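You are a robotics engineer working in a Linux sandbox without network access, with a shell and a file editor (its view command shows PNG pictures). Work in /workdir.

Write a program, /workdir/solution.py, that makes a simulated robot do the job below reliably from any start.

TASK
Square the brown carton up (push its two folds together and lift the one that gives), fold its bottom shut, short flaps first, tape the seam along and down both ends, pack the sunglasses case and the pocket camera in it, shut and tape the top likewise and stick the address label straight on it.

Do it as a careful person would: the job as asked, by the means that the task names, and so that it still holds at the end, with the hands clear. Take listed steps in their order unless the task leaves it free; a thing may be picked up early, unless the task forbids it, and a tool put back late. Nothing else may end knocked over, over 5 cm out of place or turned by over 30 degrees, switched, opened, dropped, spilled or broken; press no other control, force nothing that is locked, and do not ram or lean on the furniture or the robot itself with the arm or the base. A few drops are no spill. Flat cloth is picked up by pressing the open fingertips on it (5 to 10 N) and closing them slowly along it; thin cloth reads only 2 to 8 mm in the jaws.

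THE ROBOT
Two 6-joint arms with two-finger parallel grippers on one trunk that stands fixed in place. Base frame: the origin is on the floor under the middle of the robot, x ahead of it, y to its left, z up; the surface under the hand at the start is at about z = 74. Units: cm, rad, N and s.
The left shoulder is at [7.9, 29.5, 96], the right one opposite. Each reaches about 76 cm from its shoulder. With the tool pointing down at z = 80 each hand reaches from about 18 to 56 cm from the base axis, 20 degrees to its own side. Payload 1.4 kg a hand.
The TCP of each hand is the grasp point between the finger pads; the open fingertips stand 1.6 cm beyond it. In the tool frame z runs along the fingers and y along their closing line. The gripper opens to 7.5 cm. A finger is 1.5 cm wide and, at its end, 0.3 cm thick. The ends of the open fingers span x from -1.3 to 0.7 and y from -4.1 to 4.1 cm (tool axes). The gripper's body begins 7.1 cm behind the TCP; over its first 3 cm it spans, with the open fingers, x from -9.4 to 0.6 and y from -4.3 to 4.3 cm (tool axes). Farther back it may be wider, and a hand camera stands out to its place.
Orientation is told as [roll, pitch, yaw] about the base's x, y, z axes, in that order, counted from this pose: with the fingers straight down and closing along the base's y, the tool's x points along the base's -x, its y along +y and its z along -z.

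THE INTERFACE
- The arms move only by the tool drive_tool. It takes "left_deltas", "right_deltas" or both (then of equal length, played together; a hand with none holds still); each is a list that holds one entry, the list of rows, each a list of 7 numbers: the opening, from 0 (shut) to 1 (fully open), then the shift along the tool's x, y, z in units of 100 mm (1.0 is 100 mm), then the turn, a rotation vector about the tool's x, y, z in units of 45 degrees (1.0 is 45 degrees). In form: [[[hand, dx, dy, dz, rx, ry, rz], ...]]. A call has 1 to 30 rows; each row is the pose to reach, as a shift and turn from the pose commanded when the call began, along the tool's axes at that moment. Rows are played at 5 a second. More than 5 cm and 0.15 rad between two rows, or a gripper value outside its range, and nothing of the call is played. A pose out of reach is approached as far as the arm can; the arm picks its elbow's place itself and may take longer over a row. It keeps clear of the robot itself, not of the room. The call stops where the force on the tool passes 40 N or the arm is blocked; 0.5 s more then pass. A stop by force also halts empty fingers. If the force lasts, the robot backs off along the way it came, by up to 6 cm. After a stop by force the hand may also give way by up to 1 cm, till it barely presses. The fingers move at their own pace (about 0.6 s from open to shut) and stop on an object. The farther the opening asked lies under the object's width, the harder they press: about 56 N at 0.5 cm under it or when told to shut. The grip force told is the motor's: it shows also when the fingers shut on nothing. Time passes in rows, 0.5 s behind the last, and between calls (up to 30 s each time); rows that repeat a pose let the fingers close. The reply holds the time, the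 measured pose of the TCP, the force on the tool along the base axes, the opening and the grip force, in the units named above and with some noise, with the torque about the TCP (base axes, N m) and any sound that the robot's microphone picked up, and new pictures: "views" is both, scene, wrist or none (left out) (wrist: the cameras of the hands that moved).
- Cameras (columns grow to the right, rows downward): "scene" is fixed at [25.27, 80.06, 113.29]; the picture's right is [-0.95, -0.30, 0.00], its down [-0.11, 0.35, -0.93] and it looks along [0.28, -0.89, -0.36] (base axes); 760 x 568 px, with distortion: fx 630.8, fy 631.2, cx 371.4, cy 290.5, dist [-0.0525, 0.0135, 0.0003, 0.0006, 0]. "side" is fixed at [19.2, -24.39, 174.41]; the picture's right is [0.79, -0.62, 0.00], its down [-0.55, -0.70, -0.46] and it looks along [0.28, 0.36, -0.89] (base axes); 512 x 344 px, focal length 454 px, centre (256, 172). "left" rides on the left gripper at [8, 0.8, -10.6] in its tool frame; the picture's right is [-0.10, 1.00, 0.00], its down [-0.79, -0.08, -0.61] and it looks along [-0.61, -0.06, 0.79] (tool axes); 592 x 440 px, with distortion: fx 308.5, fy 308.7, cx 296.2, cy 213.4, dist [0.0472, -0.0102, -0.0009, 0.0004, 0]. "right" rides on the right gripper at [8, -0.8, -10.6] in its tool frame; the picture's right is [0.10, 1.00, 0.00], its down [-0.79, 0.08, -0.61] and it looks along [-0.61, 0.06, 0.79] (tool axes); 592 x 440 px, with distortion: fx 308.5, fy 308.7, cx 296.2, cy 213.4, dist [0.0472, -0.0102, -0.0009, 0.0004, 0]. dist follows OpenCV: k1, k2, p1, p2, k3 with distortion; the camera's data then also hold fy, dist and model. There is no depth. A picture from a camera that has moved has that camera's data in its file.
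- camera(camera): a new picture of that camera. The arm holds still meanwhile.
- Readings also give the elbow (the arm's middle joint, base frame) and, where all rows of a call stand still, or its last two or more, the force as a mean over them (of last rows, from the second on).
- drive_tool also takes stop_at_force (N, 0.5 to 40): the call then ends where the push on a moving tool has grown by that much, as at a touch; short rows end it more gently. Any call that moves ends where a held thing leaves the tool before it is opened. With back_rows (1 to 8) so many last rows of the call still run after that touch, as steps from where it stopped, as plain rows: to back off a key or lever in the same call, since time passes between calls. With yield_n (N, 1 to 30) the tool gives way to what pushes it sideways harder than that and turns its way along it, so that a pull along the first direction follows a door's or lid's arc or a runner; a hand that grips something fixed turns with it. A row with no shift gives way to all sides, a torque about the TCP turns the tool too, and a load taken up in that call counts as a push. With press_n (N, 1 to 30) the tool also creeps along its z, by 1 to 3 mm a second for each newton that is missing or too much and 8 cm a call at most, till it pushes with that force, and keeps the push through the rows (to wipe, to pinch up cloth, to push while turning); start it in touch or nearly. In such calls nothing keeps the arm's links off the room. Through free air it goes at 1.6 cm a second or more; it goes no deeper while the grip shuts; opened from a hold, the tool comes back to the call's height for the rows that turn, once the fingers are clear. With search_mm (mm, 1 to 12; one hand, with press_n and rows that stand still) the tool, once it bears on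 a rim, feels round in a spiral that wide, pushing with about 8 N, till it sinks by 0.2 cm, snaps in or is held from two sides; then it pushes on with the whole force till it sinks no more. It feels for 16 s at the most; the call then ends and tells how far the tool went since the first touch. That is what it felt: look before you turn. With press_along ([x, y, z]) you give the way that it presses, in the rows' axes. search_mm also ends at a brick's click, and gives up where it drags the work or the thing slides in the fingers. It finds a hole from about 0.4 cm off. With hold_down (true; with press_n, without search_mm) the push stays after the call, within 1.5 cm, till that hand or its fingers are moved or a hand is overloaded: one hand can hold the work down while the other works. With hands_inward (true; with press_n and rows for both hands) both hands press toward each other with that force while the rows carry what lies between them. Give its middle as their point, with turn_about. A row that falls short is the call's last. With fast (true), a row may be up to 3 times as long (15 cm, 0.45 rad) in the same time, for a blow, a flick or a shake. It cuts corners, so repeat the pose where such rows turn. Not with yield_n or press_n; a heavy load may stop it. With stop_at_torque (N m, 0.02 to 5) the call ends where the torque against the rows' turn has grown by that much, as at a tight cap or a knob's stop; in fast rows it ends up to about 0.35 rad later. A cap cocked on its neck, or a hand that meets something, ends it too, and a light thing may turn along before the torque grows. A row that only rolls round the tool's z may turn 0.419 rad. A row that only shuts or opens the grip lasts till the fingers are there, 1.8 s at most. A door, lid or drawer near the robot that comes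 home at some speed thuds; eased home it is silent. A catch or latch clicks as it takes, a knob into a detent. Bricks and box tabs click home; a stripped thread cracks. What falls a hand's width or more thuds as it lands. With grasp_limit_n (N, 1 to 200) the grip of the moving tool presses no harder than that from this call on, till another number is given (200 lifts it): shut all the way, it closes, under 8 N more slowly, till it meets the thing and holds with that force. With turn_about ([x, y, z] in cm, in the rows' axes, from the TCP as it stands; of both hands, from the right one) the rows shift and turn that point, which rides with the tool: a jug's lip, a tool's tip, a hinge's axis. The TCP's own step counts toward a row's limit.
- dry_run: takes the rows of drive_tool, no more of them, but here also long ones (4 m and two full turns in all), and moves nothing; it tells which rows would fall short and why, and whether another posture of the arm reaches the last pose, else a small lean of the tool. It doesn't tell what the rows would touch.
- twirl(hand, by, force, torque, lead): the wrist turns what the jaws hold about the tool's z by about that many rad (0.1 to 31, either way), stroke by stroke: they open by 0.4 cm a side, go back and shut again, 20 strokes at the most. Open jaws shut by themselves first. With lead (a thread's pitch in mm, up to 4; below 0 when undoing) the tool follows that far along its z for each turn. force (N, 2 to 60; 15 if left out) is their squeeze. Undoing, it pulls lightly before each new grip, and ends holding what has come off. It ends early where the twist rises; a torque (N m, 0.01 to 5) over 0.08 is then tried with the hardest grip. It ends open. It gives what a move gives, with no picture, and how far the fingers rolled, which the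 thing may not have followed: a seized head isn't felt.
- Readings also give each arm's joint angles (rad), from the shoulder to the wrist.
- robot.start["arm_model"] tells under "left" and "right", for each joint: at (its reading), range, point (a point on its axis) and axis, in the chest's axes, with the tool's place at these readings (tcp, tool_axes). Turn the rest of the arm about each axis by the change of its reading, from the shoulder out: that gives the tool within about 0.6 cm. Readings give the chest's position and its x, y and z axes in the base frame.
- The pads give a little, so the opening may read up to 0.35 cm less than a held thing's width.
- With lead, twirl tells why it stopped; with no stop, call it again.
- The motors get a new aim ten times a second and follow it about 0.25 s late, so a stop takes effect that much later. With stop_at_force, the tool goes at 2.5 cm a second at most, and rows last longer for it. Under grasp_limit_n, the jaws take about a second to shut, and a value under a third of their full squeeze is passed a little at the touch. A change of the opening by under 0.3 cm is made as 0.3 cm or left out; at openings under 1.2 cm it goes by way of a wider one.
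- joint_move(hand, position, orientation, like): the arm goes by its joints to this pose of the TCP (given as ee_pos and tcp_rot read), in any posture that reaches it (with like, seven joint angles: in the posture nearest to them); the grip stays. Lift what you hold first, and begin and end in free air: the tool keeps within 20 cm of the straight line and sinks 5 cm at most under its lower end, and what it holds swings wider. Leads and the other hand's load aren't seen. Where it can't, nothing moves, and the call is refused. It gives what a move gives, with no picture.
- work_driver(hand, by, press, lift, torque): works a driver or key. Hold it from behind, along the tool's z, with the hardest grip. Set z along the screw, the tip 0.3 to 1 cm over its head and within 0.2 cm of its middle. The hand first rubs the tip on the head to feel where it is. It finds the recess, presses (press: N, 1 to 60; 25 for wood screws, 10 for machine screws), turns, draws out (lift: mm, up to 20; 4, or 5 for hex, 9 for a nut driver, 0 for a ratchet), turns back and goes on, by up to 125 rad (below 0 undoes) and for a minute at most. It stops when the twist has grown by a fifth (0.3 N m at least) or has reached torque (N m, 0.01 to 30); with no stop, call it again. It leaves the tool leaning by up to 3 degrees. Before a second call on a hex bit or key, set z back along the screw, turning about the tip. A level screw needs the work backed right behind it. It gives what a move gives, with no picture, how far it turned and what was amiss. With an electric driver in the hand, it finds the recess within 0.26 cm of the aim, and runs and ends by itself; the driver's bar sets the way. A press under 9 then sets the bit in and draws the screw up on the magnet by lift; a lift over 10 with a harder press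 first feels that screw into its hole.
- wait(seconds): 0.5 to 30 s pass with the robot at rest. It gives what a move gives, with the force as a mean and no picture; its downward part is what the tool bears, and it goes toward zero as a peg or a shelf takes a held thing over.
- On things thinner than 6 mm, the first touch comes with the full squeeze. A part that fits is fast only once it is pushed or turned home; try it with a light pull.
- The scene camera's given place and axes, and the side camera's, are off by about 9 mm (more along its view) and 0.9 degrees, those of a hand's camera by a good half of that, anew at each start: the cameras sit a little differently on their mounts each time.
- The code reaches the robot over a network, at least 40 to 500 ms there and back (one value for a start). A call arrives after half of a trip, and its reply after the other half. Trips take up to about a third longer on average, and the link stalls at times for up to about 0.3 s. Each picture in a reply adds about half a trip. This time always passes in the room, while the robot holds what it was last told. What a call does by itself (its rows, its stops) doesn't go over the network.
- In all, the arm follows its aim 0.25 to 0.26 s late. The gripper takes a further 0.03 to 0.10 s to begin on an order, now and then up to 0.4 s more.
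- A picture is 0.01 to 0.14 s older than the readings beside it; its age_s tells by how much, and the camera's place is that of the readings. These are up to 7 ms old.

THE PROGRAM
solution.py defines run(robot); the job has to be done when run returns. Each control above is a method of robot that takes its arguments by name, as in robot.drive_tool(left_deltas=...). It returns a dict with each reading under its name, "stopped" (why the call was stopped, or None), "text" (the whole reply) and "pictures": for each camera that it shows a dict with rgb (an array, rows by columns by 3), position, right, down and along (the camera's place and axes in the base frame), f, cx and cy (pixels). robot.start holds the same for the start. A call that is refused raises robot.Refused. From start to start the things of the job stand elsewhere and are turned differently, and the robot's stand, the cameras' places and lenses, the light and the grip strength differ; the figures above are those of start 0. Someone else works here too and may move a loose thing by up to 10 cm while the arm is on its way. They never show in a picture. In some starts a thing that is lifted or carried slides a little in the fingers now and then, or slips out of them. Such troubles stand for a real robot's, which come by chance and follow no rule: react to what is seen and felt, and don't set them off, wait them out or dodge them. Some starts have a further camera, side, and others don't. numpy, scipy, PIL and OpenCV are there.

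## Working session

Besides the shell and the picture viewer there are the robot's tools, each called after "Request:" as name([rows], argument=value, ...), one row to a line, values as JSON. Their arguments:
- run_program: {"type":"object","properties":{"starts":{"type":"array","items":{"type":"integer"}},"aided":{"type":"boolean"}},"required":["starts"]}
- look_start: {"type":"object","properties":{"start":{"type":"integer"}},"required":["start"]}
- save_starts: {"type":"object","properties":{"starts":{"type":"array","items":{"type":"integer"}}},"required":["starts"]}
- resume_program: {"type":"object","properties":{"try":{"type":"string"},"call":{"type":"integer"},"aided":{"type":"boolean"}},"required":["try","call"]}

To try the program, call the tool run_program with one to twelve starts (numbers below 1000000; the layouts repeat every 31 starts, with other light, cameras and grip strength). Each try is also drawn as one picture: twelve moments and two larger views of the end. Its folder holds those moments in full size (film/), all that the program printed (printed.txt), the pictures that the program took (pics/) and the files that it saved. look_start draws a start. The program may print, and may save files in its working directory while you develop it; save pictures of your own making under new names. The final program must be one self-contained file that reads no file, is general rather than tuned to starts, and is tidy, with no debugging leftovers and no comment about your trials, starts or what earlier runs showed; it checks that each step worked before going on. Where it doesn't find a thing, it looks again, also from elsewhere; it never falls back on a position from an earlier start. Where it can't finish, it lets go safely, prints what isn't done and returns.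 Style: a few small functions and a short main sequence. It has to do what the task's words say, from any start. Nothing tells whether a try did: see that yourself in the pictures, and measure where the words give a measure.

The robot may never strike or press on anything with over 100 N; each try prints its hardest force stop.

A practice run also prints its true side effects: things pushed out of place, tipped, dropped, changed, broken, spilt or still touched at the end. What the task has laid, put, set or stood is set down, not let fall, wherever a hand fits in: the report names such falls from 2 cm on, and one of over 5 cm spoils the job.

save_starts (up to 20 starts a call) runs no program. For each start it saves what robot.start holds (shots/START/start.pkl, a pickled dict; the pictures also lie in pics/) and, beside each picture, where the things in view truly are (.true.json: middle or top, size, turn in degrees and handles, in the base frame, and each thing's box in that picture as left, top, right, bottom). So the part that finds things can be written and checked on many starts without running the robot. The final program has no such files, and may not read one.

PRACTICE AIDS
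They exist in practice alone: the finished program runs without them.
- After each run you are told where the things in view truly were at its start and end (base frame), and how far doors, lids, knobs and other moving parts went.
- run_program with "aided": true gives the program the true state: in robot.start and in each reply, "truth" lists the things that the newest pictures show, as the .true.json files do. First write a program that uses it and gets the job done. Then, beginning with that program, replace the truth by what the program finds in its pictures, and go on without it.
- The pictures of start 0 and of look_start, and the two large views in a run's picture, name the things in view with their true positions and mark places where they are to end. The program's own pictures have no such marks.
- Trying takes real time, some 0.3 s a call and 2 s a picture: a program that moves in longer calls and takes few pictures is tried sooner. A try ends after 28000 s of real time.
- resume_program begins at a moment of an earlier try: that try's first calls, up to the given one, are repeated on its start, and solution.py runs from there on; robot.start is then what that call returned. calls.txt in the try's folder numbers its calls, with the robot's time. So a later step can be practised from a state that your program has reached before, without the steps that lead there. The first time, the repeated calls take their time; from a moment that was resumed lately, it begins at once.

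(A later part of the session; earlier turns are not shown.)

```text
start 132: the program ran to its end; ended at 834 s after 504 calls; force stops 0; side effects: parcel right is still touched; picture: runs/084_start132/film.png
truly, at the start (base frame, cm): brown carton middle [53.0, 26.6, 74.2], turned -109.0 degrees; sunglasses case middle [49.9, -12.1, 77.1], turned -88.0 degrees; brown carton inside top [48.8, 28.0, 81.3], turned -109.0 degrees; pocket camera middle [41.6, -12.4, 76.9], turned -88.0 degrees; address label middle [61.7, -11.8, 82.7], turned -88.0 degrees; brown carton back bottom flap middle [40.3, 16.1, 75.1], turned to 0.0 degrees (shut 90.0, open 0.0); brown carton front bottom flap middle [44.8, 29.3, 74.2], turned to 0.0 degrees (shut 90.0, open 0.0); brown carton right bottom flap middle [39.7, 13.1, 74.4], turned to -0.0 degrees (shut 90.0, open 0.0); brown carton left bottom flap middle [46.2, 32.1, 74.8], turned to 0.0 degrees (shut 90.0, open 0.0); brown carton back wall middle [48.5, 13.3, 75.1], turned to 178.0 degrees (shut 90.0, open 0.0); brown carton left wall middle [54.0, 29.4, 74.8], turned to 2.0 degrees (shut 90.0, open 0.0); brown carton back top flap middle [56.7, 10.6, 75.1], turned to 0.0 degrees (shut 90.0, open 0.0); brown carton right top flap middle [55.4, 7.8, 74.4], turned to -0.0 degrees (shut 90.0, open 0.0); brown carton front top flap middle [61.2, 23.8, 74.2], turned to 0.0 degrees (shut 90.0, open 0.0); brown carton left top flap middle [61.8, 26.8, 74.8], turned to 0.0 degrees (shut 90.0, open 0.0); blue tape gun middle [54.0, 47.2, 78.1], turned -1.0 degrees
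truly, at the end (base frame, cm): brown carton middle [25.5, 29.1, 84.0], turned -145.0 degrees; sunglasses case middle [49.9, -12.1, 77.1], turned -88.0 degrees; brown carton inside top [27.8, 23.1, 89.5], turned -145.0 degrees; pocket camera middle [41.6, -12.4, 76.9], turned -88.0 degrees; address label middle [61.7, -11.8, 82.7], turned -88.0 degrees; brown carton back bottom flap middle [29.7, 16.7, 94.5], turned to -0.6 degrees (shut 90.0, open 0.0); brown carton front bottom flap middle [23.8, 27.7, 92.1], turned to 28.1 degrees (shut 90.0, open 0.0); brown carton right bottom flap middle [22.3, 19.2, 87.9], turned to 89.4 degrees (shut 90.0, open 0.0); brown carton left bottom flap middle [32.7, 26.7, 91.4], turned to 88.9 degrees (shut 90.0, open 0.0); brown carton back wall middle [32.4, 16.8, 86.3], turned to 92.8 degrees (shut 90.0, open 0.0); brown carton right wall middle [20.9, 17.4, 82.4], turned to 87.2 degrees (shut 90.0, open 0.0); brown carton left wall middle [37.1, 28.5, 87.8], turned to 87.2 degrees (shut 90.0, open 0.0); brown carton back top flap middle [35.2, 16.7, 78.1], turned to -0.4 degrees (shut 90.0, open 0.0); brown carton right top flap middle [23.4, 17.4, 74.6], turned to -0.0 degrees (shut 90.0, open 0.0); brown carton front top flap middle [28.2, 29.1, 75.8], turned to 0.9 degrees (shut 90.0, open 0.0); brown carton left top flap middle [39.7, 28.5, 80.0], turned to -0.0 degrees (shut 90.0, open 0.0)
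truly, parts that move: brown carton back bottom flap turns from 90 (shut) to 0 (open) degrees: 0 at the start, -6.5 to 14.9 on the way, -0.6 at the end; brown carton front bottom flap turns from 90 (shut) to 0 (open) degrees: 0 at the start, -3.1 to 58 on the way, 28.1 at the end; brown carton right bottom flap turns from 90 (shut) to 0 (open) degrees: -0 at the start, -0.1 to 147.9 on the way, 89.4 at the end; brown carton left bottom flap turns from 90 (shut) to 0 (open) degrees: 0 at the start, 0 to 146.9 on the way, 88.9 at the end; brown carton back wall turns from 90 (shut) to 0 (open) degrees: 178 at the start, 45 to 178 on the way, 92.8 at the end; brown carton left wall turns from 90 (shut) to 0 (open) degrees: 2 at the start, 2 to 135 on the way, 87.2 at the end; brown carton back top flap turns from 90 (shut) to 0 (open) degrees: 0 at the start, -1.2 to 0.8 on the way, -0.4 at the end; brown carton right top flap turns from 90 (shut) to 0 (open) degrees: -0 at the start, -0 to -0 on the way, -0 at the end
fold_long_flaps: the long flaps sprang open again
fold_long_flaps: the carton was not found
fold_long_flaps: the carton was not found
fold_long_flaps: the carton was not found
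Not done: shut bottom, tape bottom, fill carton, shut top, tape top, stick label

start 133: the program ran to its end; ended at 1842 s after 1103 calls; force stops 0; side effects: none; picture: runs/084_start133/film.png
truly, at the start (base frame, cm): sunglasses case middle [58.1, -26.8, 77.1], turned 82.0 degrees; brown carton inside top [43.5, 14.6, 81.3], turned -85.0 degrees; pocket camera middle [66.3, -28.0, 76.9], turned 82.0 degrees; address label middle [46.4, -25.2, 82.7], turned 82.0 degrees; brown carton front bottom flap middle [39.3, 14.3, 74.2], turned to 0.0 degrees (shut 90.0, open 0.0); brown carton back bottom flap middle [40.5, 0.3, 75.1], turned to 0.0 degrees (shut 90.0, open 0.0); brown carton left bottom flap middle [39.4, 17.3, 74.8], turned to 0.0 degrees (shut 90.0, open 0.0); brown carton right bottom flap middle [41.2, -2.6, 74.4], turned to -0.0 degrees (shut 90.0, open 0.0); brown carton left wall middle [47.7, 18.0, 74.8], turned to 2.0 degrees (shut 90.0, open 0.0); brown carton back wall middle [49.1, 1.1, 75.1], turned to 178.0 degrees (shut 90.0, open 0.0); brown carton right wall middle [49.4, -1.9, 74.4], turned to 2.0 degrees (shut 90.0, open 0.0); label feeder middle [43.8, -24.9, 78.9], turned 82.0 degrees; brown carton left top flap middle [55.9, 18.7, 74.8], turned to 0.0 degrees (shut 90.0, open 0.0); brown carton front top flap middle [56.5, 15.8, 74.2], turned to 0.0 degrees (shut 90.0, open 0.0); brown carton back top flap middle [57.7, 1.8, 75.1], turned to 0.0 degrees (shut 90.0, open 0.0); brown carton right top flap middle [57.6, -1.2, 74.4], turned to -0.0 degrees (shut 90.0, open 0.0)
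truly, at the end (base frame, cm): brown carton middle [47.9, -0.6, 79.2], turned -91.0 degrees; sunglasses case middle [36.6, 0.4, 76.6], turned 91.0 degrees; brown carton inside top [40.7, -0.5, 74.8], turned -91.0 degrees; pocket camera middle [44.1, -0.9, 76.4], turned 85.0 degrees; address label middle [38.4, -1.3, 84.5], turned 0.0 degrees; brown carton right top flap middle [40.6, -7.2, 83.9], turned to 89.9 degrees (shut 90.0, open 0.0); brown carton left top flap middle [40.9, 6.1, 83.9], turned to 89.9 degrees (shut 90.0, open 0.0); brown carton back top flap middle [37.1, -0.5, 84.3], turned to 90.2 degrees (shut 90.0, open 0.0); brown carton right wall middle [40.5, -10.7, 79.2], turned to 89.5 degrees (shut 90.0, open 0.0); brown carton left wall middle [40.9, 9.6, 79.2], turned to 89.5 degrees (shut 90.0, open 0.0); brown carton back wall middle [33.5, -0.5, 79.2], turned to 90.5 degrees (shut 90.0, open 0.0); brown carton front top flap middle [44.3, -0.6, 84.3], turned to 90.2 degrees (shut 90.0, open 0.0); label feeder middle [43.8, -24.9, 78.9], turned 82.0 degrees; brown carton left bottom flap middle [40.9, 6.1, 74.5], turned to 89.7 degrees (shut 90.0, open 0.0); brown carton back bottom flap middle [37.1, -0.5, 74.2], turned to 90.0 degrees (shut 90.0, open 0.0); brown carton front bottom flap middle [44.3, -0.6, 74.2], turned to 90.0 degrees (shut 90.0, open 0.0)
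truly, parts that move: brown carton front bottom flap turns from 90 (shut) to 0 (open) degrees: 0 at the start, 0 to 90.4 on the way, 90 at the end; brown carton back bottom flap turns from 90 (shut) to 0 (open) degrees: 0 at the start, -13.2 to 90.3 on the way, 90 at the end; brown carton left bottom flap turns from 90 (shut) to 0 (open) degrees: 0 at the start, 0 to 147.8 on the way, 89.7 at the end; brown carton right bottom flap turns from 90 (shut) to 0 (open) degrees: -0 at the start, -0.1 to 147 on the way, 89.7 at the end; brown carton left wall turns from 90 (shut) to 0 (open) degrees: 2 at the start, 2 to 135 on the way, 89.5 at the end; brown carton back wall turns from 90 (shut) to 0 (open) degrees: 178 at the start, 45 to 178 on the way, 90.5 at the end; brown carton right wall turns from 90 (shut) to 0 (open) degrees: 2 at the start, 2 to 135 on the way, 89.5 at the end; brown carton left top flap turns from 90 (shut) to 0 (open) degrees: 0 at the start, 0 to 138.2 on the way, 89.9 at the end
pack_camera: stopped in row 10 (right hand): the held thing left the tool; the commanded pose is now the measured one
pack_camera: stopped in row 6 (right hand): the held thing left the tool; the commanded pose is now the measured one
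The carton is packed, taped and labelled.

start 134: the program ran to its end; ended at 1592 s after 902 calls; force stops 0; side effects: none; picture: runs/084_start134/film.png
truly, at the start (base frame, cm): brown carton middle [53.3, 24.8, 74.2], turned -79.0 degrees; sunglasses case middle [56.9, -15.1, 77.1], turned -179.0 degrees; brown carton inside top [48.9, 24.0, 81.3], turned -79.0 degrees; pocket camera middle [56.8, -6.8, 76.9], turned -179.0 degrees; address label middle [57.1, -26.9, 82.7], turned -179.0 degrees; brown carton left bottom flap middle [44.6, 26.3, 74.8], turned to 0.0 degrees (shut 90.0, open 0.0); brown carton front bottom flap middle [44.8, 23.2, 74.2], turned to 0.0 degrees (shut 90.0, open 0.0); brown carton back bottom flap middle [47.4, 9.5, 75.1], turned to 0.0 degrees (shut 90.0, open 0.0); brown carton left wall middle [52.7, 27.8, 74.8], turned to 2.0 degrees (shut 90.0, open 0.0); brown carton right bottom flap middle [48.3, 6.6, 74.4], turned to -0.0 degrees (shut 90.0, open 0.0); brown carton back wall middle [55.8, 11.1, 75.1], turned to 178.0 degrees (shut 90.0, open 0.0); brown carton right wall middle [56.4, 8.1, 74.4], turned to 2.0 degrees (shut 90.0, open 0.0); brown carton left top flap middle [60.8, 29.3, 74.8], turned to 0.0 degrees (shut 90.0, open 0.0); label feeder middle [57.2, -29.5, 78.9], turned -179.0 degrees; brown carton front top flap middle [61.8, 26.4, 74.2], turned to 0.0 degrees (shut 90.0, open 0.0); brown carton back top flap middle [64.3, 12.7, 75.1], turned to 0.0 degrees (shut 90.0, open 0.0)
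truly, at the end (base frame, cm): brown carton middle [51.9, 2.1, 79.2], turned -140.0 degrees; sunglasses case middle [43.5, 9.2, 76.6], turned 41.0 degrees; brown carton inside top [47.3, 7.6, 74.8], turned -140.0 degrees; pocket camera middle [49.8, 5.1, 76.4], turned 42.0 degrees; address label middle [47.6, 6.3, 84.5], turned -50.0 degrees; brown carton back top flap middle [44.6, 10.1, 84.3], turned to 90.3 degrees (shut 90.0, open 0.0); brown carton right top flap middle [42.0, 3.3, 83.9], turned to 90.0 degrees (shut 90.0, open 0.0); brown carton back wall middle [42.3, 12.8, 79.2], turned to 91.7 degrees (shut 90.0, open 0.0); brown carton right wall middle [39.4, 0.9, 79.2], turned to 88.3 degrees (shut 90.0, open 0.0); brown carton front top flap middle [49.6, 4.9, 84.3], turned to 90.3 degrees (shut 90.0, open 0.0); brown carton left top flap middle [52.2, 11.7, 83.9], turned to 90.0 degrees (shut 90.0, open 0.0); brown carton back bottom flap middle [44.6, 10.1, 74.2], turned to 90.0 degrees (shut 90.0, open 0.0); brown carton left wall middle [54.9, 14.1, 79.2], turned to 88.3 degrees (shut 90.0, open 0.0); brown carton front bottom flap middle [49.6, 4.9, 74.2], turned to 90.0 degrees (shut 90.0, open 0.0); brown carton left bottom flap middle [52.2, 11.7, 74.5], turned to 89.7 degrees (shut 90.0, open 0.0)
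truly, parts that move: brown carton left bottom flap turns from 90 (shut) to 0 (open) degrees: 0 at the start, 0 to 147.2 on the way, 89.7 at the end; brown carton front bottom flap turns from 90 (shut) to 0 (open) degrees: 0 at the start, -3.6 to 90.3 on the way, 90 at the end; brown carton back bottom flap turns from 90 (shut) to 0 (open) degrees: 0 at the start, -13.4 to 90.3 on the way, 90 at the end; brown carton left wall turns from 90 (shut) to 0 (open) degrees: 2 at the start, 2 to 135 on the way, 88.3 at the end; brown carton right bottom flap turns from 90 (shut) to 0 (open) degrees: -0 at the start, -0 to 148.1 on the way, 89.9 at the end; brown carton back wall turns from 90 (shut) to 0 (open) degrees: 178 at the start, 45 to 178 on the way, 91.7 at the end; brown carton right wall turns from 90 (shut) to 0 (open) degrees: 2 at the start, 2 to 135 on the way, 88.3 at the end; brown carton left top flap turns from 90 (shut) to 0 (open) degrees: 0 at the start, 0 to 146.2 on the way, 90 at the end
The carton is packed, taped and labelled.

start 135: the program ran to its end; ended at 1589 s after 914 calls; force stops 1, the hardest at 40 N; side effects: none; picture: runs/084_start135/film.png
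truly, at the start (base frame, cm): brown carton middle [53.1, 22.1, 74.2], turned -90.0 degrees; sunglasses case middle [55.7, -19.3, 77.1], turned 177.0 degrees; brown carton inside top [48.7, 22.1, 81.3], turned -90.0 degrees; pocket camera middle [56.0, -11.0, 76.9], turned 177.0 degrees; address label middle [55.1, -31.1, 82.7], turned 177.0 degrees; brown carton back bottom flap middle [44.4, 8.2, 75.1], turned to 0.0 degrees (shut 90.0, open 0.0); brown carton front bottom flap middle [44.5, 22.2, 74.2], turned to 0.0 degrees (shut 90.0, open 0.0); brown carton left bottom flap middle [44.9, 25.2, 74.8], turned to 0.0 degrees (shut 90.0, open 0.0); brown carton right bottom flap middle [44.8, 5.2, 74.4], turned to -0.0 degrees (shut 90.0, open 0.0); brown carton back wall middle [53.0, 8.1, 75.1], turned to 178.0 degrees (shut 90.0, open 0.0); brown carton left wall middle [53.2, 25.1, 74.8], turned to 2.0 degrees (shut 90.0, open 0.0); brown carton right wall middle [53.0, 5.1, 74.4], turned to 2.0 degrees (shut 90.0, open 0.0); label feeder middle [55.0, -33.7, 78.9], turned 177.0 degrees; brown carton back top flap middle [61.7, 8.0, 75.1], turned to 0.0 degrees (shut 90.0, open 0.0); brown carton left top flap middle [61.4, 25.0, 74.8], turned to 0.0 degrees (shut 90.0, open 0.0); brown carton front top flap middle [61.8, 22.0, 74.2], turned to 0.0 degrees (shut 90.0, open 0.0)
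truly, at the end (base frame, cm): brown carton middle [45.2, -3.4, 79.2], turned -132.0 degrees; sunglasses case middle [36.6, 4.2, 76.6], turned 48.0 degrees; brown carton inside top [39.8, 1.4, 74.8], turned -132.0 degrees; pocket camera middle [42.3, -1.1, 76.4], turned 48.0 degrees; address label middle [41.3, -0.3, 84.5], turned -41.0 degrees; brown carton right top flap middle [35.2, -3.6, 83.9], turned to 90.0 degrees (shut 90.0, open 0.0); brown carton back top flap middle [36.9, 3.6, 84.3], turned to 90.2 degrees (shut 90.0, open 0.0); brown carton right wall middle [32.9, -6.3, 79.2], turned to 88.7 degrees (shut 90.0, open 0.0); brown carton back wall middle [34.2, 5.9, 79.2], turned to 91.3 degrees (shut 90.0, open 0.0); brown carton left top flap middle [44.1, 6.2, 83.9], turned to 90.0 degrees (shut 90.0, open 0.0); brown carton front top flap middle [42.5, -1.0, 84.3], turned to 90.3 degrees (shut 90.0, open 0.0); brown carton left wall middle [46.4, 8.9, 79.2], turned to 88.7 degrees (shut 90.0, open 0.0); brown carton back bottom flap middle [36.9, 3.6, 74.2], turned to 90.0 degrees (shut 90.0, open 0.0); brown carton left bottom flap middle [44.1, 6.2, 74.5], turned to 89.7 degrees (shut 90.0, open 0.0); brown carton front bottom flap middle [42.5, -1.0, 74.2], turned to 90.0 degrees (shut 90.0, open 0.0)
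truly, parts that move: brown carton back bottom flap turns from 90 (shut) to 0 (open) degrees: 0 at the start, -6.7 to 90.3 on the way, 90 at the end; brown carton front bottom flap turns from 90 (shut) to 0 (open) degrees: 0 at the start, 0 to 90.3 on the way, 90 at the end; brown carton left bottom flap turns from 90 (shut) to 0 (open) degrees: 0 at the start, 0 to 146.8 on the way, 89.7 at the end; brown carton right bottom flap turns from 90 (shut) to 0 (open) degrees: -0 at the start, -0 to 147.8 on the way, 89.7 at the end; brown carton back wall turns from 90 (shut) to 0 (open) degrees: 178 at the start, 45 to 178 on the way, 91.3 at the end; brown carton left wall turns from 90 (shut) to 0 (open) degrees: 2 at the start, 2 to 135 on the way, 88.7 at the end; brown carton right wall turns from 90 (shut) to 0 (open) degrees: 2 at the start, 2 to 135 on the way, 88.7 at the end; brown carton back top flap turns from 90 (shut) to 0 (open) degrees: 0 at the start, -2.3 to 90.3 on the way, 90.2 at the end
square_up: stopped in row 8 (right hand): the force on the tool passed its limit at 40 N (the readings are from after the stop); the commanded pose is now the measured one
The carton is packed, taped and labelled.
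```

```bash
cd /workdir; ls src dev; cat dev/mk; cat dev/final; cat dev/o dev/r dev/sv; ls runs/084_start132/pics/*.png | sed 's/.*\///' | tr '\n' ' ' | cut -c 500-; echo; ls runs/084_start127/pics/*.png | sed 's/.*\///' | tr '\n' ' ' | cut -c 900-
```

```text
dev:
body.py
c1.py
c10.py
c2.py
c3.py
c4.py
c5.py
c6.py
c7.py
c8.py
c9.py
col.py
dry
e1.py
e2.py
e3.py
e4.py
e5.py
e6.py
e7.py
e8.py
ed.py
ends.py
ends2.py
f1.py
f2.py
f3.py
f4.py
f5.py
f6.py
f7.py
final
g1.py
g10.py
g11.py
g12.py
g13.py
g14.py
g15.py
g16.py
g2.py
g3.py
g4.py
g5.py
g6.py
g7.py
g8.py
g9.py
h1.py
h2.py
harness.py
kin.py
lay.py
lib0.py
m.py
mk
mock
mont.py
o
oldharness.py
out.txt
p.py
r
reach.py
replay
rp
st.py
strip.py
sv
t1.py
t2.py
t3.py
t4.py
t5.py
t6.py
t7.py
ti
tr
unfold.py
v.py
viz.py
x1.py
x10.py
x11.py
x2.py
x3.py
x4.py
x5.py
x6.py
x7.py
x8.py
x9.py
y1.py

src:
a_core.py
b0_things.py
b1_sight.py
b2_models.py
b3_job.py
c_steps.py
d_taping.py
e_packing.py
f_label.py
g_main.py
#!/usr/bin/env python3
# mk exp.py [run_prefix call]  -> solution.py (dev build)
import sys,glob,pickle,base64
s=''.join(open(f).read() for f in sorted(glob.glob('/workdir/src/*.py')))+open('/workdir/dev/harness.py').read()
def stream(run,name):
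    f=open(sorted(glob.glob(f'/workdir/runs/{run}*'))[-1]+'/'+name,'rb')
    while True:
        try: yield pickle.load(f)
        except EOFError: return
if len(sys.argv)>2:
    L=[(next(r['clock'] for k,r in stream(run,'replies.pkl') if k==int(n)),next(st for st in stream(run,'state.pkl') if st[0]==int(n))) for run,n in zip(sys.argv[2::2],sys.argv[3::2])]
    s=s.replace('RESUME = None','RESUME = '+repr(base64.b64encode(pickle.dumps(L)).decode()))
import os
s=s.replace('QUIET = ()','QUIET = '+repr(tuple(os.environ.get('Q','').split(',')))+'; UNTIL = '+os.environ.get('U','0'))
compile(s,'s','exec')
open('/workdir/solution.py','w').write(s+open('/workdir/dev/'+sys.argv[1]).read())
#!/usr/bin/env python3
# builds the tidy solution.py from src/
import glob,re,ast,collections,sys
s=''.join(open(f).read() for f in sorted(glob.glob('/workdir/src/*.py')))
s=re.sub(r'^ *(job|self|hand\.rig\.job)\.(note|snap|seen)\(.*\n','',s,flags=re.M)
for a in (' and not MOCK',' or MOCK and along == 11',' or MOCK'): s=s.replace(a,'')
s=re.sub(r'\n+# -----','\n\n\n# -----',s)
assert not re.search(r'MOCK|\.note\b|\.seen\(|\.lab\(|\.where\(|\.snap\b',s)
t=ast.parse(s)
uses=collections.Counter([n.id for n in ast.walk(t) if isinstance(n,ast.Name) and isinstance(n.ctx,ast.Load)]+[n.attr for n in ast.walk(t) if isinstance(n,ast.Attribute) and isinstance(n.ctx,ast.Load)])
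for n in ast.walk(t):
    if isinstance(n,(ast.FunctionDef,ast.ClassDef)) and not uses[n.name] and n.name not in('run','__init__'): print('unused',n.name)
    if isinstance(n,ast.Attribute) and isinstance(n.ctx,ast.Store) and not uses[n.attr]: print('unused attr',n.attr)
    if isinstance(n,(ast.FunctionDef,ast.Module)):
        st={m.id for m in ast.walk(n) if isinstance(m,ast.Name) and isinstance(m.ctx,ast.Store)}|({a.arg for a in n.args.args} if hasattr(n,'args') else set())
        ld={m.id for m in ast.walk(n) if isinstance(m,ast.Name) and isinstance(m.ctx,ast.Load)}
        if st-ld-{'_','self'}: print('unused in',getattr(n,'name','module'),st-ld-{'_','self'})
import builtins
defined={m.id for m in ast.walk(t) if isinstance(m,ast.Name) and isinstance(m.ctx,ast.Store)}|{m.name for m in ast.walk(t) if isinstance(m,(ast.FunctionDef,ast.ClassDef,ast.ExceptHandler))}|{m.arg for m in ast.walk(t) if isinstance(m,ast.arg)}|{m.asname or m.name for m in ast.walk(t) if isinstance(m,ast.alias)}|set(dir(builtins))
print('undefined',{m.id for m in ast.walk(t) if isinstance(m,ast.Name)}-defined)
open(sys.argv[1] if len(sys.argv)>1 else '/workdir/solution.py','w').write(s); print(s.count('\n'),'lines; longest',max(map(len,s.split('\n'))))
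#!/bin/bash
# o [width] [run prefix] [grep pattern]
n=${2:-$(ls /workdir/runs | tail -1 | cut -c1-3)}
for d in /workdir/runs/$n*; do echo "# $(basename $d)"; grep -E "${3:-.}" $d/out.txt | sed 's/ bbf=90//; s/ fbf=90//; s/ lbf=90//; s/ rbf=90//; s/ lw=90//' | cut -c1-${1:-220}; done
#!/bin/bash
# r run from to [width] [grep]
awk -v a=$2 -v b=$3 '{ if (match($0,/^\[[0-9]+\]/)) n=substr($0,2,RLENGTH-2)+0; if (n>=a && n<=b) print }' /workdir/runs/$1*/out.txt | grep -E "${5:-.}" | sed 's/ bbf=90//; s/ fbf=90//; s/ lbf=90//; s/ rbf=90//; s/ lw=90//; s/w2.18//' | cut -c1-${4:-170}
#!/usr/bin/env python3
# sv scale run:n run:n ... -> tmp/m.png (views of seen_n.jpg, upper 340 rows)
import sys,glob,cv2,numpy as np
ims=[]
for a in sys.argv[2:]:
    r,n=a.split(':'); im=cv2.imread(sorted(glob.glob(f'/workdir/runs/{r}*'))[-1]+f'/seen_{int(n):03}.jpg'); ims+=[im[:340,k:k+592] for k in range(0,im.shape[1],592)]
c=3 if len(ims)!=4 and len(ims)<10 else 4 if len(ims)>4 else 2; ims+=[ims[0]*0]*(-len(ims)%c); s=float(sys.argv[1])
cv2.imwrite('/workdir/tmp/m.png',cv2.resize(np.vstack([np.hstack(ims[i:i+c]) for i in range(0,len(ims),c)]),None,fx=s,fy=s,interpolation=cv2.INTER_AREA))
192_left.png 193_right.png 208_left.png 209_right.png 234_left.png 235_right.png 248_left.png 249_right.png 307_left.png 308_right.png 311_right.png 315_right.png 322_left.png 323_right.png 387_left.png 388_right.png 391_right.png 394_right.png 397_left.png 401_right.png 404_right.png 407_right.png 415_left.png 416_right.png 419_right.png 422_left.png 427_right.png 430_right.png 433_right.png 436_left.png 499_left.png 500_right.png 503_right.png 506_right.png 509_right.png 512_right.png 516_right.png 519_right.png 527_left.png 529_right.png 532_right.png 535_right.png 538_right.png 541_left.png 544_right.png 547_right.png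 

png 493_right.png 496_right.png 500_right.png 512_left.png 513_right.png 516_right.png 530_right.png 544_right.png 557_right.png 561_right.png 575_left.png 576_right.png 579_right.png 592_right.png 607_right.png 619_right.png 623_right.png 638_left.png 639_right.png 642_right.png 645_right.png 650_right.png 
```

View /workdir/runs/084_start132/film.png

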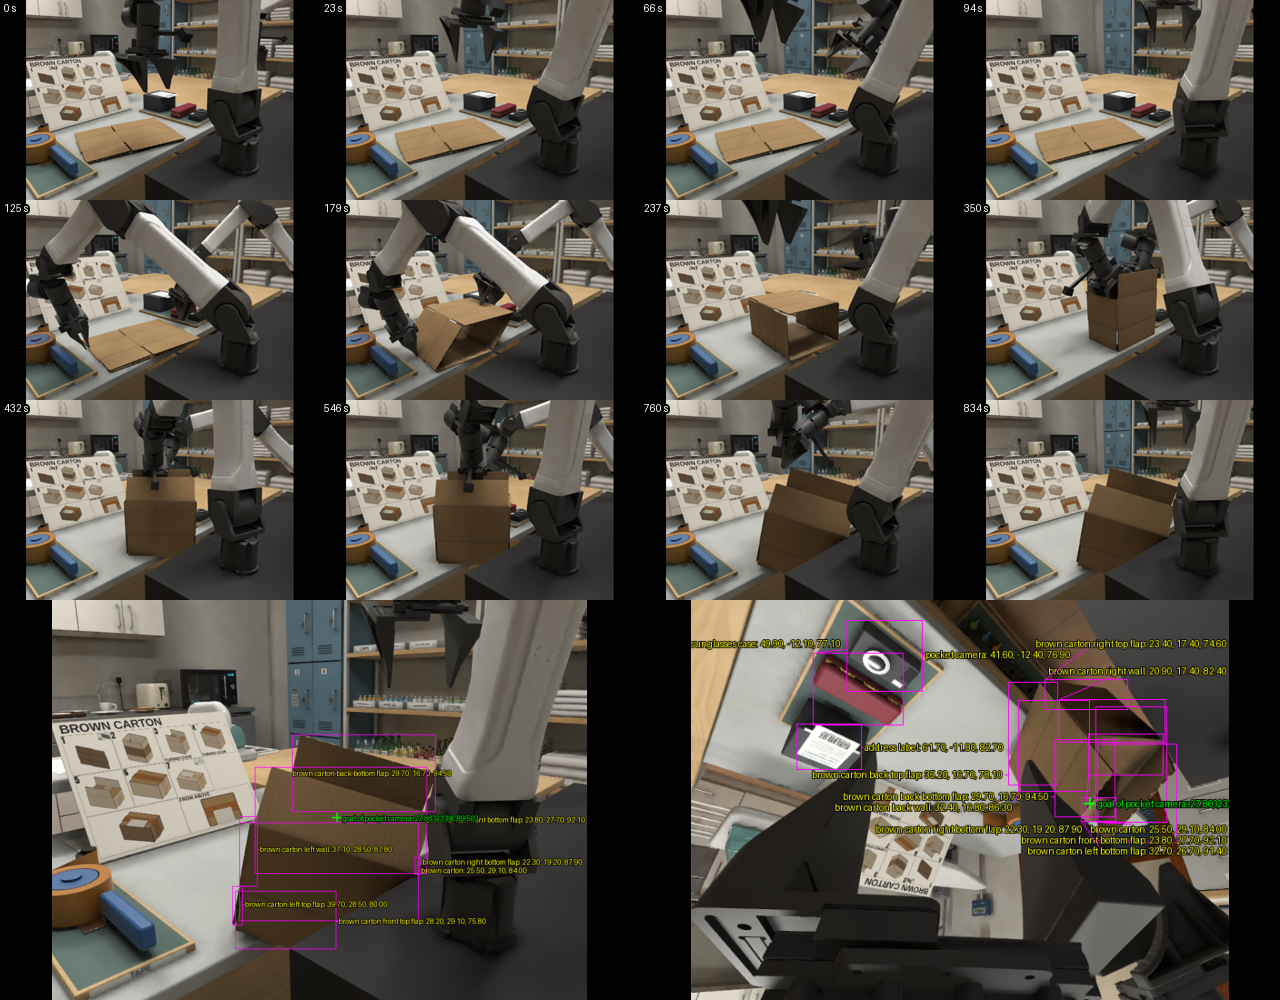

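```bash
cd /workdir && sed -n 225,245p runs/084_start132/calls.txt | cut -c1-220; cat dev/harness.py; cat dev/x9.py dev/x10.py; cat dev/mont.py
```

```text
225 396.4 s drive_tool
226 397.7 s drive_tool
227 398.7 s drive_tool
228 400.0 s drive_tool
229 401.0 s drive_tool
230 402.1 s drive_tool
231 403.1 s drive_tool
232 404.4 s drive_tool
233 405.4 s drive_tool
234 406.5 s drive_tool
235 407.6 s drive_tool
236 408.9 s drive_tool
237 410.0 s drive_tool
238 411.0 s drive_tool
239 412.1 s drive_tool
240 413.3 s drive_tool
241 414.4 s drive_tool
242 415.4 s drive_tool
243 416.5 s drive_tool
244 417.7 s drive_tool
245 418.9 s drive_tool

# ======== dev harness
import builtins, pickle, base64, traceback
np.set_printoptions(precision=1, suppress=True, linewidth=250)
RESUME = None
QUIET = ()
def print(*a, **k):
    s = ' '.join(' '.join(f'{x:.2f}'.rstrip('0').rstrip('.') if isinstance(x, float) else str(x) for x in a).split()).replace('[ ', '[')
    with open('out.txt', 'a') as f: builtins.print(s, file=f)
def enc(o):
    if isinstance(o, tuple) and hasattr(o, '_fields'): return ('@', type(o).__name__, [enc(x) for x in o])
    if isinstance(o, dict): return {k: enc(v) for k, v in o.items()}
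    if isinstance(o, (list, tuple)): return type(o)(enc(x) for x in o)
    return o
def dec(o):
    if isinstance(o, tuple) and len(o) == 3 and isinstance(o[0], str) and o[0] == '@': return globals()[o[1]](*[dec(x) for x in o[2]])
    if isinstance(o, dict): return {k: dec(v) for k, v in o.items()}
    if isinstance(o, (list, tuple)): return type(o)(dec(x) for x in o)
    return o
_call = Rig.call
def call(self, name, **kw):
    r = _call(self, name, **kw); self.n += 1
    self.T.update({t['name']: t for t in r.get('truth') or []}); self.fresh = {t['name'] for t in r.get('truth') or []}
    if r.get('stopped') or 'out of reach' in r['text']: print(f'[{self.n}] STOP', r.get('stopped'), [l[:150] for l in r['text'].split('\n') if 'out of reach' in l])
    if r.get('heard') and r['heard'] != 'rip': print(f'[{self.n}] heard', r['heard'])
    if 'left_ee_pos' in r: self.last = r
    if not MOCK:
        with open('replies.pkl', 'ab') as f: pickle.dump((self.n, {k: v for k, v in r.items() if k != 'pictures'}), f)
        job = self.job
        with open('state.pkl', 'ab') as f: pickle.dump((self.n, enc(dict(T=self.T, hands=[{k: v for k, v in vars(h).items() if k != 'rig'} for h in self.hands], job={k: v for k, v in vars(job).items() if k not in ('rig', 'pictures')}))), f)
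    return r
Rig.call = call; Rig.n = 0; Rig.last = {}; Rig.fresh = (); Rig.T = {}; MOCK = False
def brief(T):
    c = T.get('brown carton'); o = []
    if c: o.append(f"C{c['centre']}y{c['yaw']:.0f}t{c['tilt']}".replace(' ', ''))
    for n, t in sorted(T.items()):
        if 'now' in t and abs(t['now']) > 0.5 and n.split()[2:] not in (['back', 'wall'], ['right', 'wall']): o.append(''.join(w[0] for w in n.split()[2:]) + f"={t['now']:.0f}")
    return ' '.join(o)
def note(self, tag, *a):
    g = self.rig
    if MOCK or tag in QUIET: return
    if tag == 'roll': return print(f'[{g.n}]', *a, gunerr(g), brief(g.T).split()[0], 'RIP' * ('rip' in (g.last.get('heard') or '')))
    print(f'[{g.n}]', tag, *a, *[f"{h.name[0].upper()}{h.p}e{h.way.p - h.p}" + (f'w{h.opening}' if h.way.grip == 0 and h.opening > 0.05 else '') for h in g.hands if not (resting(h) or h.aside)], gunerr(g), brief(g.T), 'RIP' * ('rip' in (g.last.get('heard') or '')))
def gunerr(g):
    h = g.left
    if norm(h.point) < 10 or 'blue tape gun' not in g.fresh: return ''
    return f"g{np.array(g.T['blue tape gun']['centre']) - (h.p - h.R @ GUN_AXES @ ROLLER)}"
def wall(T, k): return np.array(T['brown carton' + k]['centre'])
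NAMES = {'case': 'sunglasses case', 'camera': 'pocket camera', 'label': 'address label', 'tape gun': 'blue tape gun'}
def true_frame(T, what):
    if what in NAMES: t = T[NAMES[what]]; return level(*t['centre'], t['yaw'] + 90 * (what != 'tape gun'))
    if what == 'tray': return true_frame(T, 'case').moved(4.5)
    if what == 'lying carton': t = T['brown carton']; return level(*t['centre'], t['yaw'] + 90)
    if abs(wall(T, '')[2] - wall(T, ' back wall')[2]) > 7: return level(*(wall(T, '') + wall(T, ' back wall')) / 2, wrap(T['brown carton']['yaw'] + 90, 180))
    a, b = wall(T, ' left wall'), wall(T, ' right wall'); return level(*(a + b) / 2, wrap(heading(a - b) - 90, 180))
class TrueJob(Job):
    note = note
    def __init__(s, robot):
        pic = dict(position=[0, 0, 0], right=X, down=Y, along=Z)
        fake = type('F', (), dict(start=dict(pictures=dict(left=pic, right=pic), **{n + k: v for n in ('left', 'right') for k, v in (('_ee_pos', [30, 0, 100]), ('_tcp_rot', [0, 0, 0]), ('_gripper_width', 7.5))})))
        Job.__init__(s, fake if RESUME else robot); s.rig.robot = robot; s.rig.job = s; s.rig.T = {t['name']: t for t in robot.start.get('truth') or []}; s.gauge = ZERO; s.done = 0
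        if RESUME:
            s.rig.n, st = min(pickle.loads(base64.b64decode(RESUME)), key=lambda r: abs(r[0] - robot.start['clock']))[1]; st = dec(st); s.rig.T = {**st['T'], **s.rig.T}; vars(s).update(st['job'])
            for h, d in zip(s.rig.hands, st['hands']): vars(h).update(d)
    def seen(s, what, frame, numbers, share, views, model):
        try:
            t = true_frame(s.rig.T, what)
            if what == 'lying carton' and not s.gauge.any(): s.gauge = frame.p - t.p
            err = f'err{(frame.p - t.p - s.gauge)[:2]}{wrap(frame.yaw - t.yaw, 180):.0f}'
        except KeyError: err = ''
        if 'seen' not in QUIET or share < 0.6: print(f'[{s.rig.n}] seen', what, frame.p[:2], round(frame.yaw), np.round(numbers) if len(numbers) else '', f'q{share * 100:.0f}', err)
        ims = []
        for v in views:
            P = model(frame, *numbers); E = v.edges(P, 3); im = v.rgb.copy()
            for p, w in zip(v.project(E.mix @ corners_of(P)), E.weight): cv2.circle(im, tuple(np.int32(np.clip(p, -999, 999) * 16).tolist()), 22, (0, 255, 0) if w > 0 else (255, 0, 0), -1, cv2.LINE_AA, 4)
            ims.append(im)
        with open('views.pkl', 'ab') as f: pickle.dump((s.rig.n, what, enc(frame), numbers, share, dict(s.rig.T), [dict(jpg=cv2.imencode('.png', v.rgb)[1], camera=enc(v.camera), focal=v.focal, centre=v.centre, grey=v.hand.grey) for v in views]), f)
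        cv2.imwrite(f'seen_{s.rig.n:03}.jpg', np.hstack(ims)[:, :, ::-1])
    def where(s, name): return s.rig.T.get(NAMES[name], {}).get('centre', '')
    def lab(s):
        t = s.rig.T.get('address label'); return f"{t['centre']} y{t['yaw']} t{t['tilt']} {t.get('foot_top_z')}" if t else ''
    def snap(s, *names):
        for c in names: s.rig.call('camera', camera=c)
def run(robot):
    job = TrueJob(robot)
    try: experiment(job)
    except Exception: print(' | '.join(traceback.format_exc().split('\n')[-7:][::-1]))
def step(job, f, *a):
    f(job, *a); job.note('== ' + f.__name__)
STEPS = [(survey,), (square_up,), (stand_up, 'job.spot', 'FLAP'), (fold_short_flaps,), (drag_to, 'job.tape_spot'), (fold_long_flaps,), (turn_gun,), (tape_seam,),
         (slide_carton, 'job.spot.moved(4, 2)'), (lay_on_side,), (stand_up, 'job.spot', '0.5'), (drag_to, 'packing_spot(job)'), (pack_case,), (pack_camera,), (drag_to, 'job.spot', '3'), (fold_short_flaps,),
         (drag_to, 'job.tape_spot'), (fold_long_flaps,), (tape_seam,), (return_gun,), (make_way_for_label,), (place_label,), (press_label,)]
def experiment(job):
    while job.done < (UNTIL or len(STEPS)):
        f, *a = STEPS[job.done]; job.done += 1; a = [eval(x, globals(), dict(job=job)) for x in a]
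        attempt(job, f, *a)
        job.note('== ' + f.__name__)
STEPS = [(survey,), (square_up,), (stand_up, 'job.spot', 'FLAP'), (fold_short_flaps,), (drag_to, 'job.tape_spot'), (fold_long_flaps,), (turn_gun,), (tape_seam,),
         (slide_carton, 'job.spot.moved(4, 2)'), (lay_on_side,), (stand_up, 'job.spot', '0.5'), (drag_to, 'packing_spot(job)'), (pack_case,), (pack_camera,), (drag_to, 'job.spot', '3'), (fold_short_flaps,),
         (drag_to, 'job.tape_spot'), (fold_long_flaps,), (tape_seam,), (return_gun,), (make_way_for_label,), (place_label,), (press_label,)]
def experiment(job):
    job.done -= 1
    until = 14 if job.done < 14 else len(STEPS)
    while job.done < until:
        f, *a = STEPS[job.done]; job.done += 1; a = [eval(x, globals(), dict(job=job)) for x in a]
        attempt(job, f, *a)
        job.note('== ' + f.__name__)
import sys,glob
from PIL import Image,ImageDraw
# usage: mont.py out cols width files...
out,cols,w=sys.argv[1],int(sys.argv[2]),int(sys.argv[3]); fs=sys.argv[4:]
h=int(w*0.747); rows=(len(fs)+cols-1)//cols
W=Image.new('RGB',(cols*w,rows*h))
for i,f in enumerate(fs):
    im=Image.open(f).convert('RGB'); s=min(w/im.width,h/im.height); im=im.resize((int(im.width*s),int(im.height*s)),Image.LANCZOS)
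    ImageDraw.Draw(im).text((4,4),f.split('/')[-1],fill=(255,255,0))
    W.paste(im,((i%cols)*w,(i//cols)*h))
W.save(out,quality=90)
```

```bash
cd /workdir && python3 - <<'E'
import cv2,numpy as np
d='runs/084_start132/pics/'
fs=['248_left','249_right','307_left','308_right','311_right','315_right']
ims=[cv2.resize(cv2.imread(d+f+'.png')[:340],None,fx=.72,fy=.72,interpolation=cv2.INTER_AREA) for f in fs]
cv2.imwrite('tmp/m.png',np.vstack([np.hstack(ims[:3]),np.hstack(ims[3:])]))
E
```

```text
(no output)
```

View /workdir/tmp/m.png

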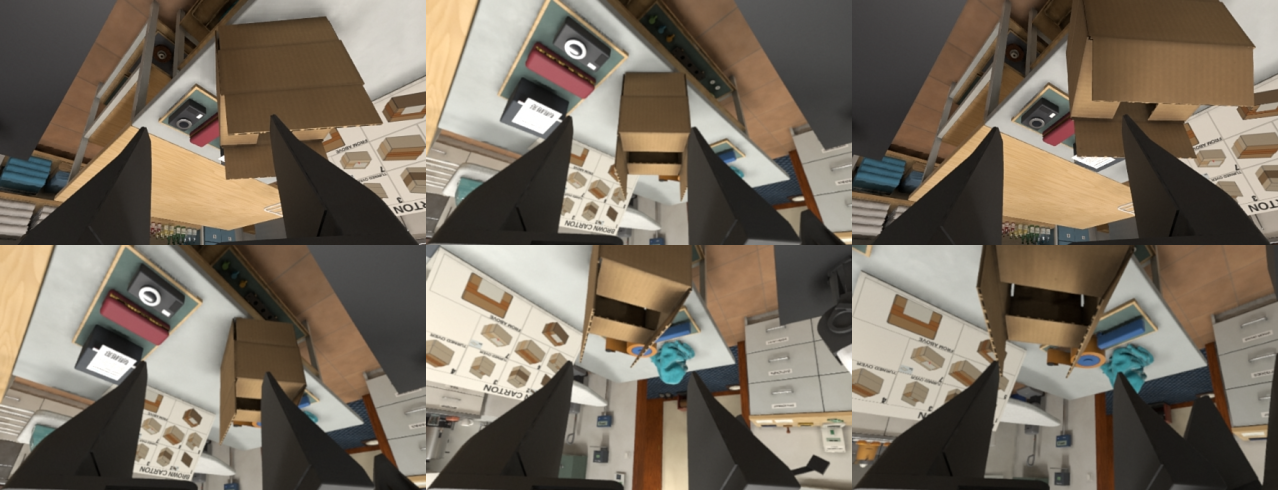

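```bash
cd /workdir && grep -n "def fold_long_flaps" -A32 src/c_steps.py; grep -l "long" runs/*/out.txt | tr '\n' ' ' | cut -c1-1500; echo; dev/o 200 078 "fold_long" | head -40
```

```text
366:def fold_long_flaps(job):
367-    rig, box = job.rig, job.find_upright()
368-    axes = {rig.left: box.R @ tool(0, 50), rig.right: box.R @ tool(125, 50, -20)}
369-
370-    def ways(angle, reach, force, gap=0.6):
371-        plans = {}
372-        for hand in rig.hands:
373-            hinge = box.at(-hand.side * SHORT / 2, hand.side * np.interp(angle, (68, 92), (0, 1.5)), BOARD / 2)
374-            p, push = on_flap(hinge, hand.side * box.R[:, 0], angle, reach, force, gap)
375-            plans[hand] = Way(p, axes[hand], 0, push)
376-        return plans
377-    approach(job, ways(0, 5.5, 0, 3.5))
378-    for angle in range(0, 85, 7):
379-        rig.settle(ways(angle, 5.5, 0.28 * min(angle, 11 + 0.28 * angle)), within=0.3, tries=4, firmly=True, step=1)
380-        job.note("flaps", angle, rig.left.bias, rig.right.bias)
381-    rig.move(ways(92, 5.5, 11), step=1)
382-    rig.call("wait", seconds=30)
383-    job.note("pressed")
384-    for plans in (ways(70, 5.5, 2), ways(50, 6, 0, 1), ways(40, 8, 0, 3)):
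385-        rig.move(plans, step=1.5)
386-    withdraw(job, *rig.hands)
387-    job.flaps[2:] = 53
388-    job.find_upright()
389-    look_along_seam(job)
390-    expect(job.flaps[2:].min() > 36, "the long flaps sprang open again")
391-
392-
393-def on_short_wall(hand, middle, R, force=0.0, gap=0.0):
394-    inward = -hand.side * middle.R[:, 1]
395-    return Way(middle.p - (LONG / 2 + BOARD + gap) * inward, R, 0, force * inward)
396-
397-
398-def carry_between(job, places, axes, force):
runs/038_start15/out.txt runs/040_start15/out.txt runs/048_start15/out.txt runs/049_start15/out.txt runs/050_start15/out.txt runs/051_start15/out.txt runs/052_start15/out.txt runs/065_start29/out.txt runs/066_start14/out.txt runs/066_start29/out.txt runs/066_start4/out.txt runs/067_start17/out.txt runs/067_start4/out.txt runs/067_start8/out.txt runs/068_start4/out.txt runs/069_start8/out.txt runs/073_start31/out.txt runs/073_start39/out.txt runs/073_start53/out.txt runs/073_start56/out.txt runs/074_start31/out.txt runs/074_start39/out.txt runs/074_start40/out.txt runs/074_start41/out.txt runs/074_start53/out.txt runs/074_start54/out.txt runs/074_start55/out.txt runs/074_start56/out.txt runs/077_start62/out.txt runs/077_start67/out.txt runs/077_start71/out.txt runs/077_start73/out.txt runs/077_start75/out.txt runs/077_start78/out.txt runs/077_start80/out.txt runs/077_start84/out.txt runs/077_start85/out.txt runs/077_start87/out.txt runs/077_start88/out.txt runs/078_start100/out.txt runs/078_start101/out.txt runs/078_start102/out.txt runs/078_start103/out.txt runs/078_start105/out.txt runs/078_start111/out.txt runs/078_start93/out.txt runs/078_start94/out.txt runs/078_start95/out.txt runs/078_start96/out.txt runs/078_start97/out.txt runs/078_start99/out.txt 

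# 078_start100
[266] == fold_long_flaps R[31.7 -7.2 107. ]e[0.1 0.3 0.1] C[35.1,6.4,86.1]y-137t90 bbf=53 btf=1 fbf=53 ftf=1 lbf=89 lw=89
[651] == fold_long_flaps R[32.5 -9.9 100.9]e[0. -0.1 -0.3] C[44.9,-5.2,79.2]y-130t90 btf=53 ftf=52 ltf=87 lw=89 rtf=87
# 078_start101
[309] == fold_long_flaps R[36.7 3.4 107. ]e[0.5 0.4 0.1] C[40.8,17.0,86.1]y-140t90 bbf=53 fbf=53 ftf=1 lbf=89 ltf=1 lw=87
[759] == fold_long_flaps R[37.8 2.6 100.5]e[-0.2 0.1 0.1] C[50.0,6.4,79.2]y-132t90 btf=52 ftf=53 ltf=88 lw=89 rtf=88
# 078_start102
[245] == fold_long_flaps R[30.5 -8.6 106.9]e[0.1 0.5 0.2] C[34.8,4.8,86.1]y-137t90 bbf=53 btf=1 fbf=53 ftf=1 lbf=89 lw=89
[648] == fold_long_flaps R[30.9 -9.3 100.9]e[0.1 -0.1 -0.3] C[44.6,-5.0,79.2]y-130t90 btf=51 ftf=53 ltf=88 lw=89 rtf=88
# 078_start103
[273] == fold_long_flaps R[37.5 0.1 107.5]e[0.2 0.3 -0.4] C[42.3,13.8,86.1]y-136t90 bbf=53 fbf=53 ftf=1 lbf=89 lw=87
# 078_start105
[262] == fold_long_flaps R[30.1 2.4 107. ]e[0.2 0.2 0.1] C[35.5,16.4,86.1]y-139t90 bbf=53 btf=1 fbf=53 ftf=1 lbf=89 lw=88 rbf=89
[649] == fold_long_flaps R[30.3 1.1 100.4]e[0.3 0.3 0.2] C[45.1,5.3,79.2]y-133t90 btf=53 ftf=53 ltf=88 lw=89 rtf=88
# 078_start111
[270] == fold_long_flaps R[32.5 -6.2 107.2]e[0.4 0.3 -0.1] C[37.0,7.1,86.1]y-138t90 bbf=53 btf=1 fbf=53 ftf=1 lbf=89 lw=87
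[658] == fold_long_flaps R[32.5 -7.7 100.8]e[-0. 0. -0.2] C[45.2,-3.0,79.2]y-129t90 btf=53 ftf=53 ltf=88 lw=89 rtf=88
# 078_start93
[271] == fold_long_flaps R[32. -4.2 107.1]e[0.2 0.4 -0. ] C[36.1,9.4,86.1]y-137t90 bbf=53 btf=1 fbf=53 ftf=1 lbf=89 lw=88
[750] == fold_long_flaps R[30.9 -4.2 100.6]e[0.1 0.1 -0. ] C[44.2,-0.1,79.2]y-130t90 btf=53 ftf=53 ltf=88 lw=88 rtf=89
# 078_start94
[259] == fold_long_flaps R[30.9 -8.4 107. ]e[0.1 0.4 0.1] C[34.7,5.7,86.1]y-135t90 bbf=53 btf=1 fbf=53 lbf=89 lw=89
[679] == fold_long_flaps R[31.1 -9. 101. ]e[0. -0. -0.4] C[44.5,-4.4,79.2]y-131t90 btf=52 ftf=53 ltf=88 lw=89 rtf=88
# 078_start95
[265] == fold_long_flaps R[30.7 -8.1 107. ]e[0.2 0.3 0.1] C[33.2,5.8,86.1]y-134t90 bbf=53 btf=1 fbf=53 ltf=1 lw=88
[651] == fold_long_flaps R[30.8 -8.8 101. ]e[-0. 0. -0.4] C[43.0,-4.2,79.2]y-129t90 btf=53 ftf=53 ltf=88 lw=89 rtf=88
# 078_start96
[251] == fold_long_flaps R[30.6 -4.1 107. ]e[0.3 0.6 0.1] C[33.8,9.6,86.1]y-139t90 bbf=53 btf=1 fbf=53 lbf=89 ltf=1 lw=88
[682] == fold_long_flaps R[31.3 -6.3 100.8]e[0.2 0.3 -0.2] C[42.9,-1.1,79.2]y-128t90 btf=53 ftf=52 ltf=88 lw=89 rtf=88
# 078_start97
[254] == fold_long_flaps R[31.3 3.9 107.2]e[0. 0.1 -0.1] C[35.5,17.9,86.1]y-135t90 bbf=53 btf=1 fbf=53 ftf=1 lbf=89 lw=87
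[643] == fold_long_flaps R[30.4 3.6 100.9]e[0.1 0.4 -0.3] C[44.5,8.4,79.2]y-130t90 btf=53 ftf=51 ltf=88 lw=89 rtf=88
# 078_start99
[267] == fold_long_flaps R[30.4 -7.3 107. ]e[0.1 0.4 0.1] C[34.6,6.3,86.1]y-138t90 bbf=53 fbf=53 lbf=89 ltf=1 lw=88
[766] == fold_long_flaps R[31.9 -8.4 100.8]e[0.1 0.1 -0.2] C[45.0,-3.5,79.2]y-129t90 btf=52 ftf=53 ltf=88 lw=89 rtf=88
```

```bash
cd /workdir && python3 - <<'E'
import cv2,numpy as np
d='runs/084_start127/pics/'
fs=['496','500','516','530','544','557','561','579','592','607','619','623']
ims=[cv2.putText(cv2.resize(cv2.imread(d+f+'_right.png')[:340],None,fx=.58,fy=.58,interpolation=cv2.INTER_AREA),f,(3,14),0,.5,(0,0,255)) for f in fs]
cv2.imwrite('tmp/m.png',np.vstack([np.hstack(ims[i:i+4]) for i in (0,4,8)]))
E
```

```text
(no output)
```

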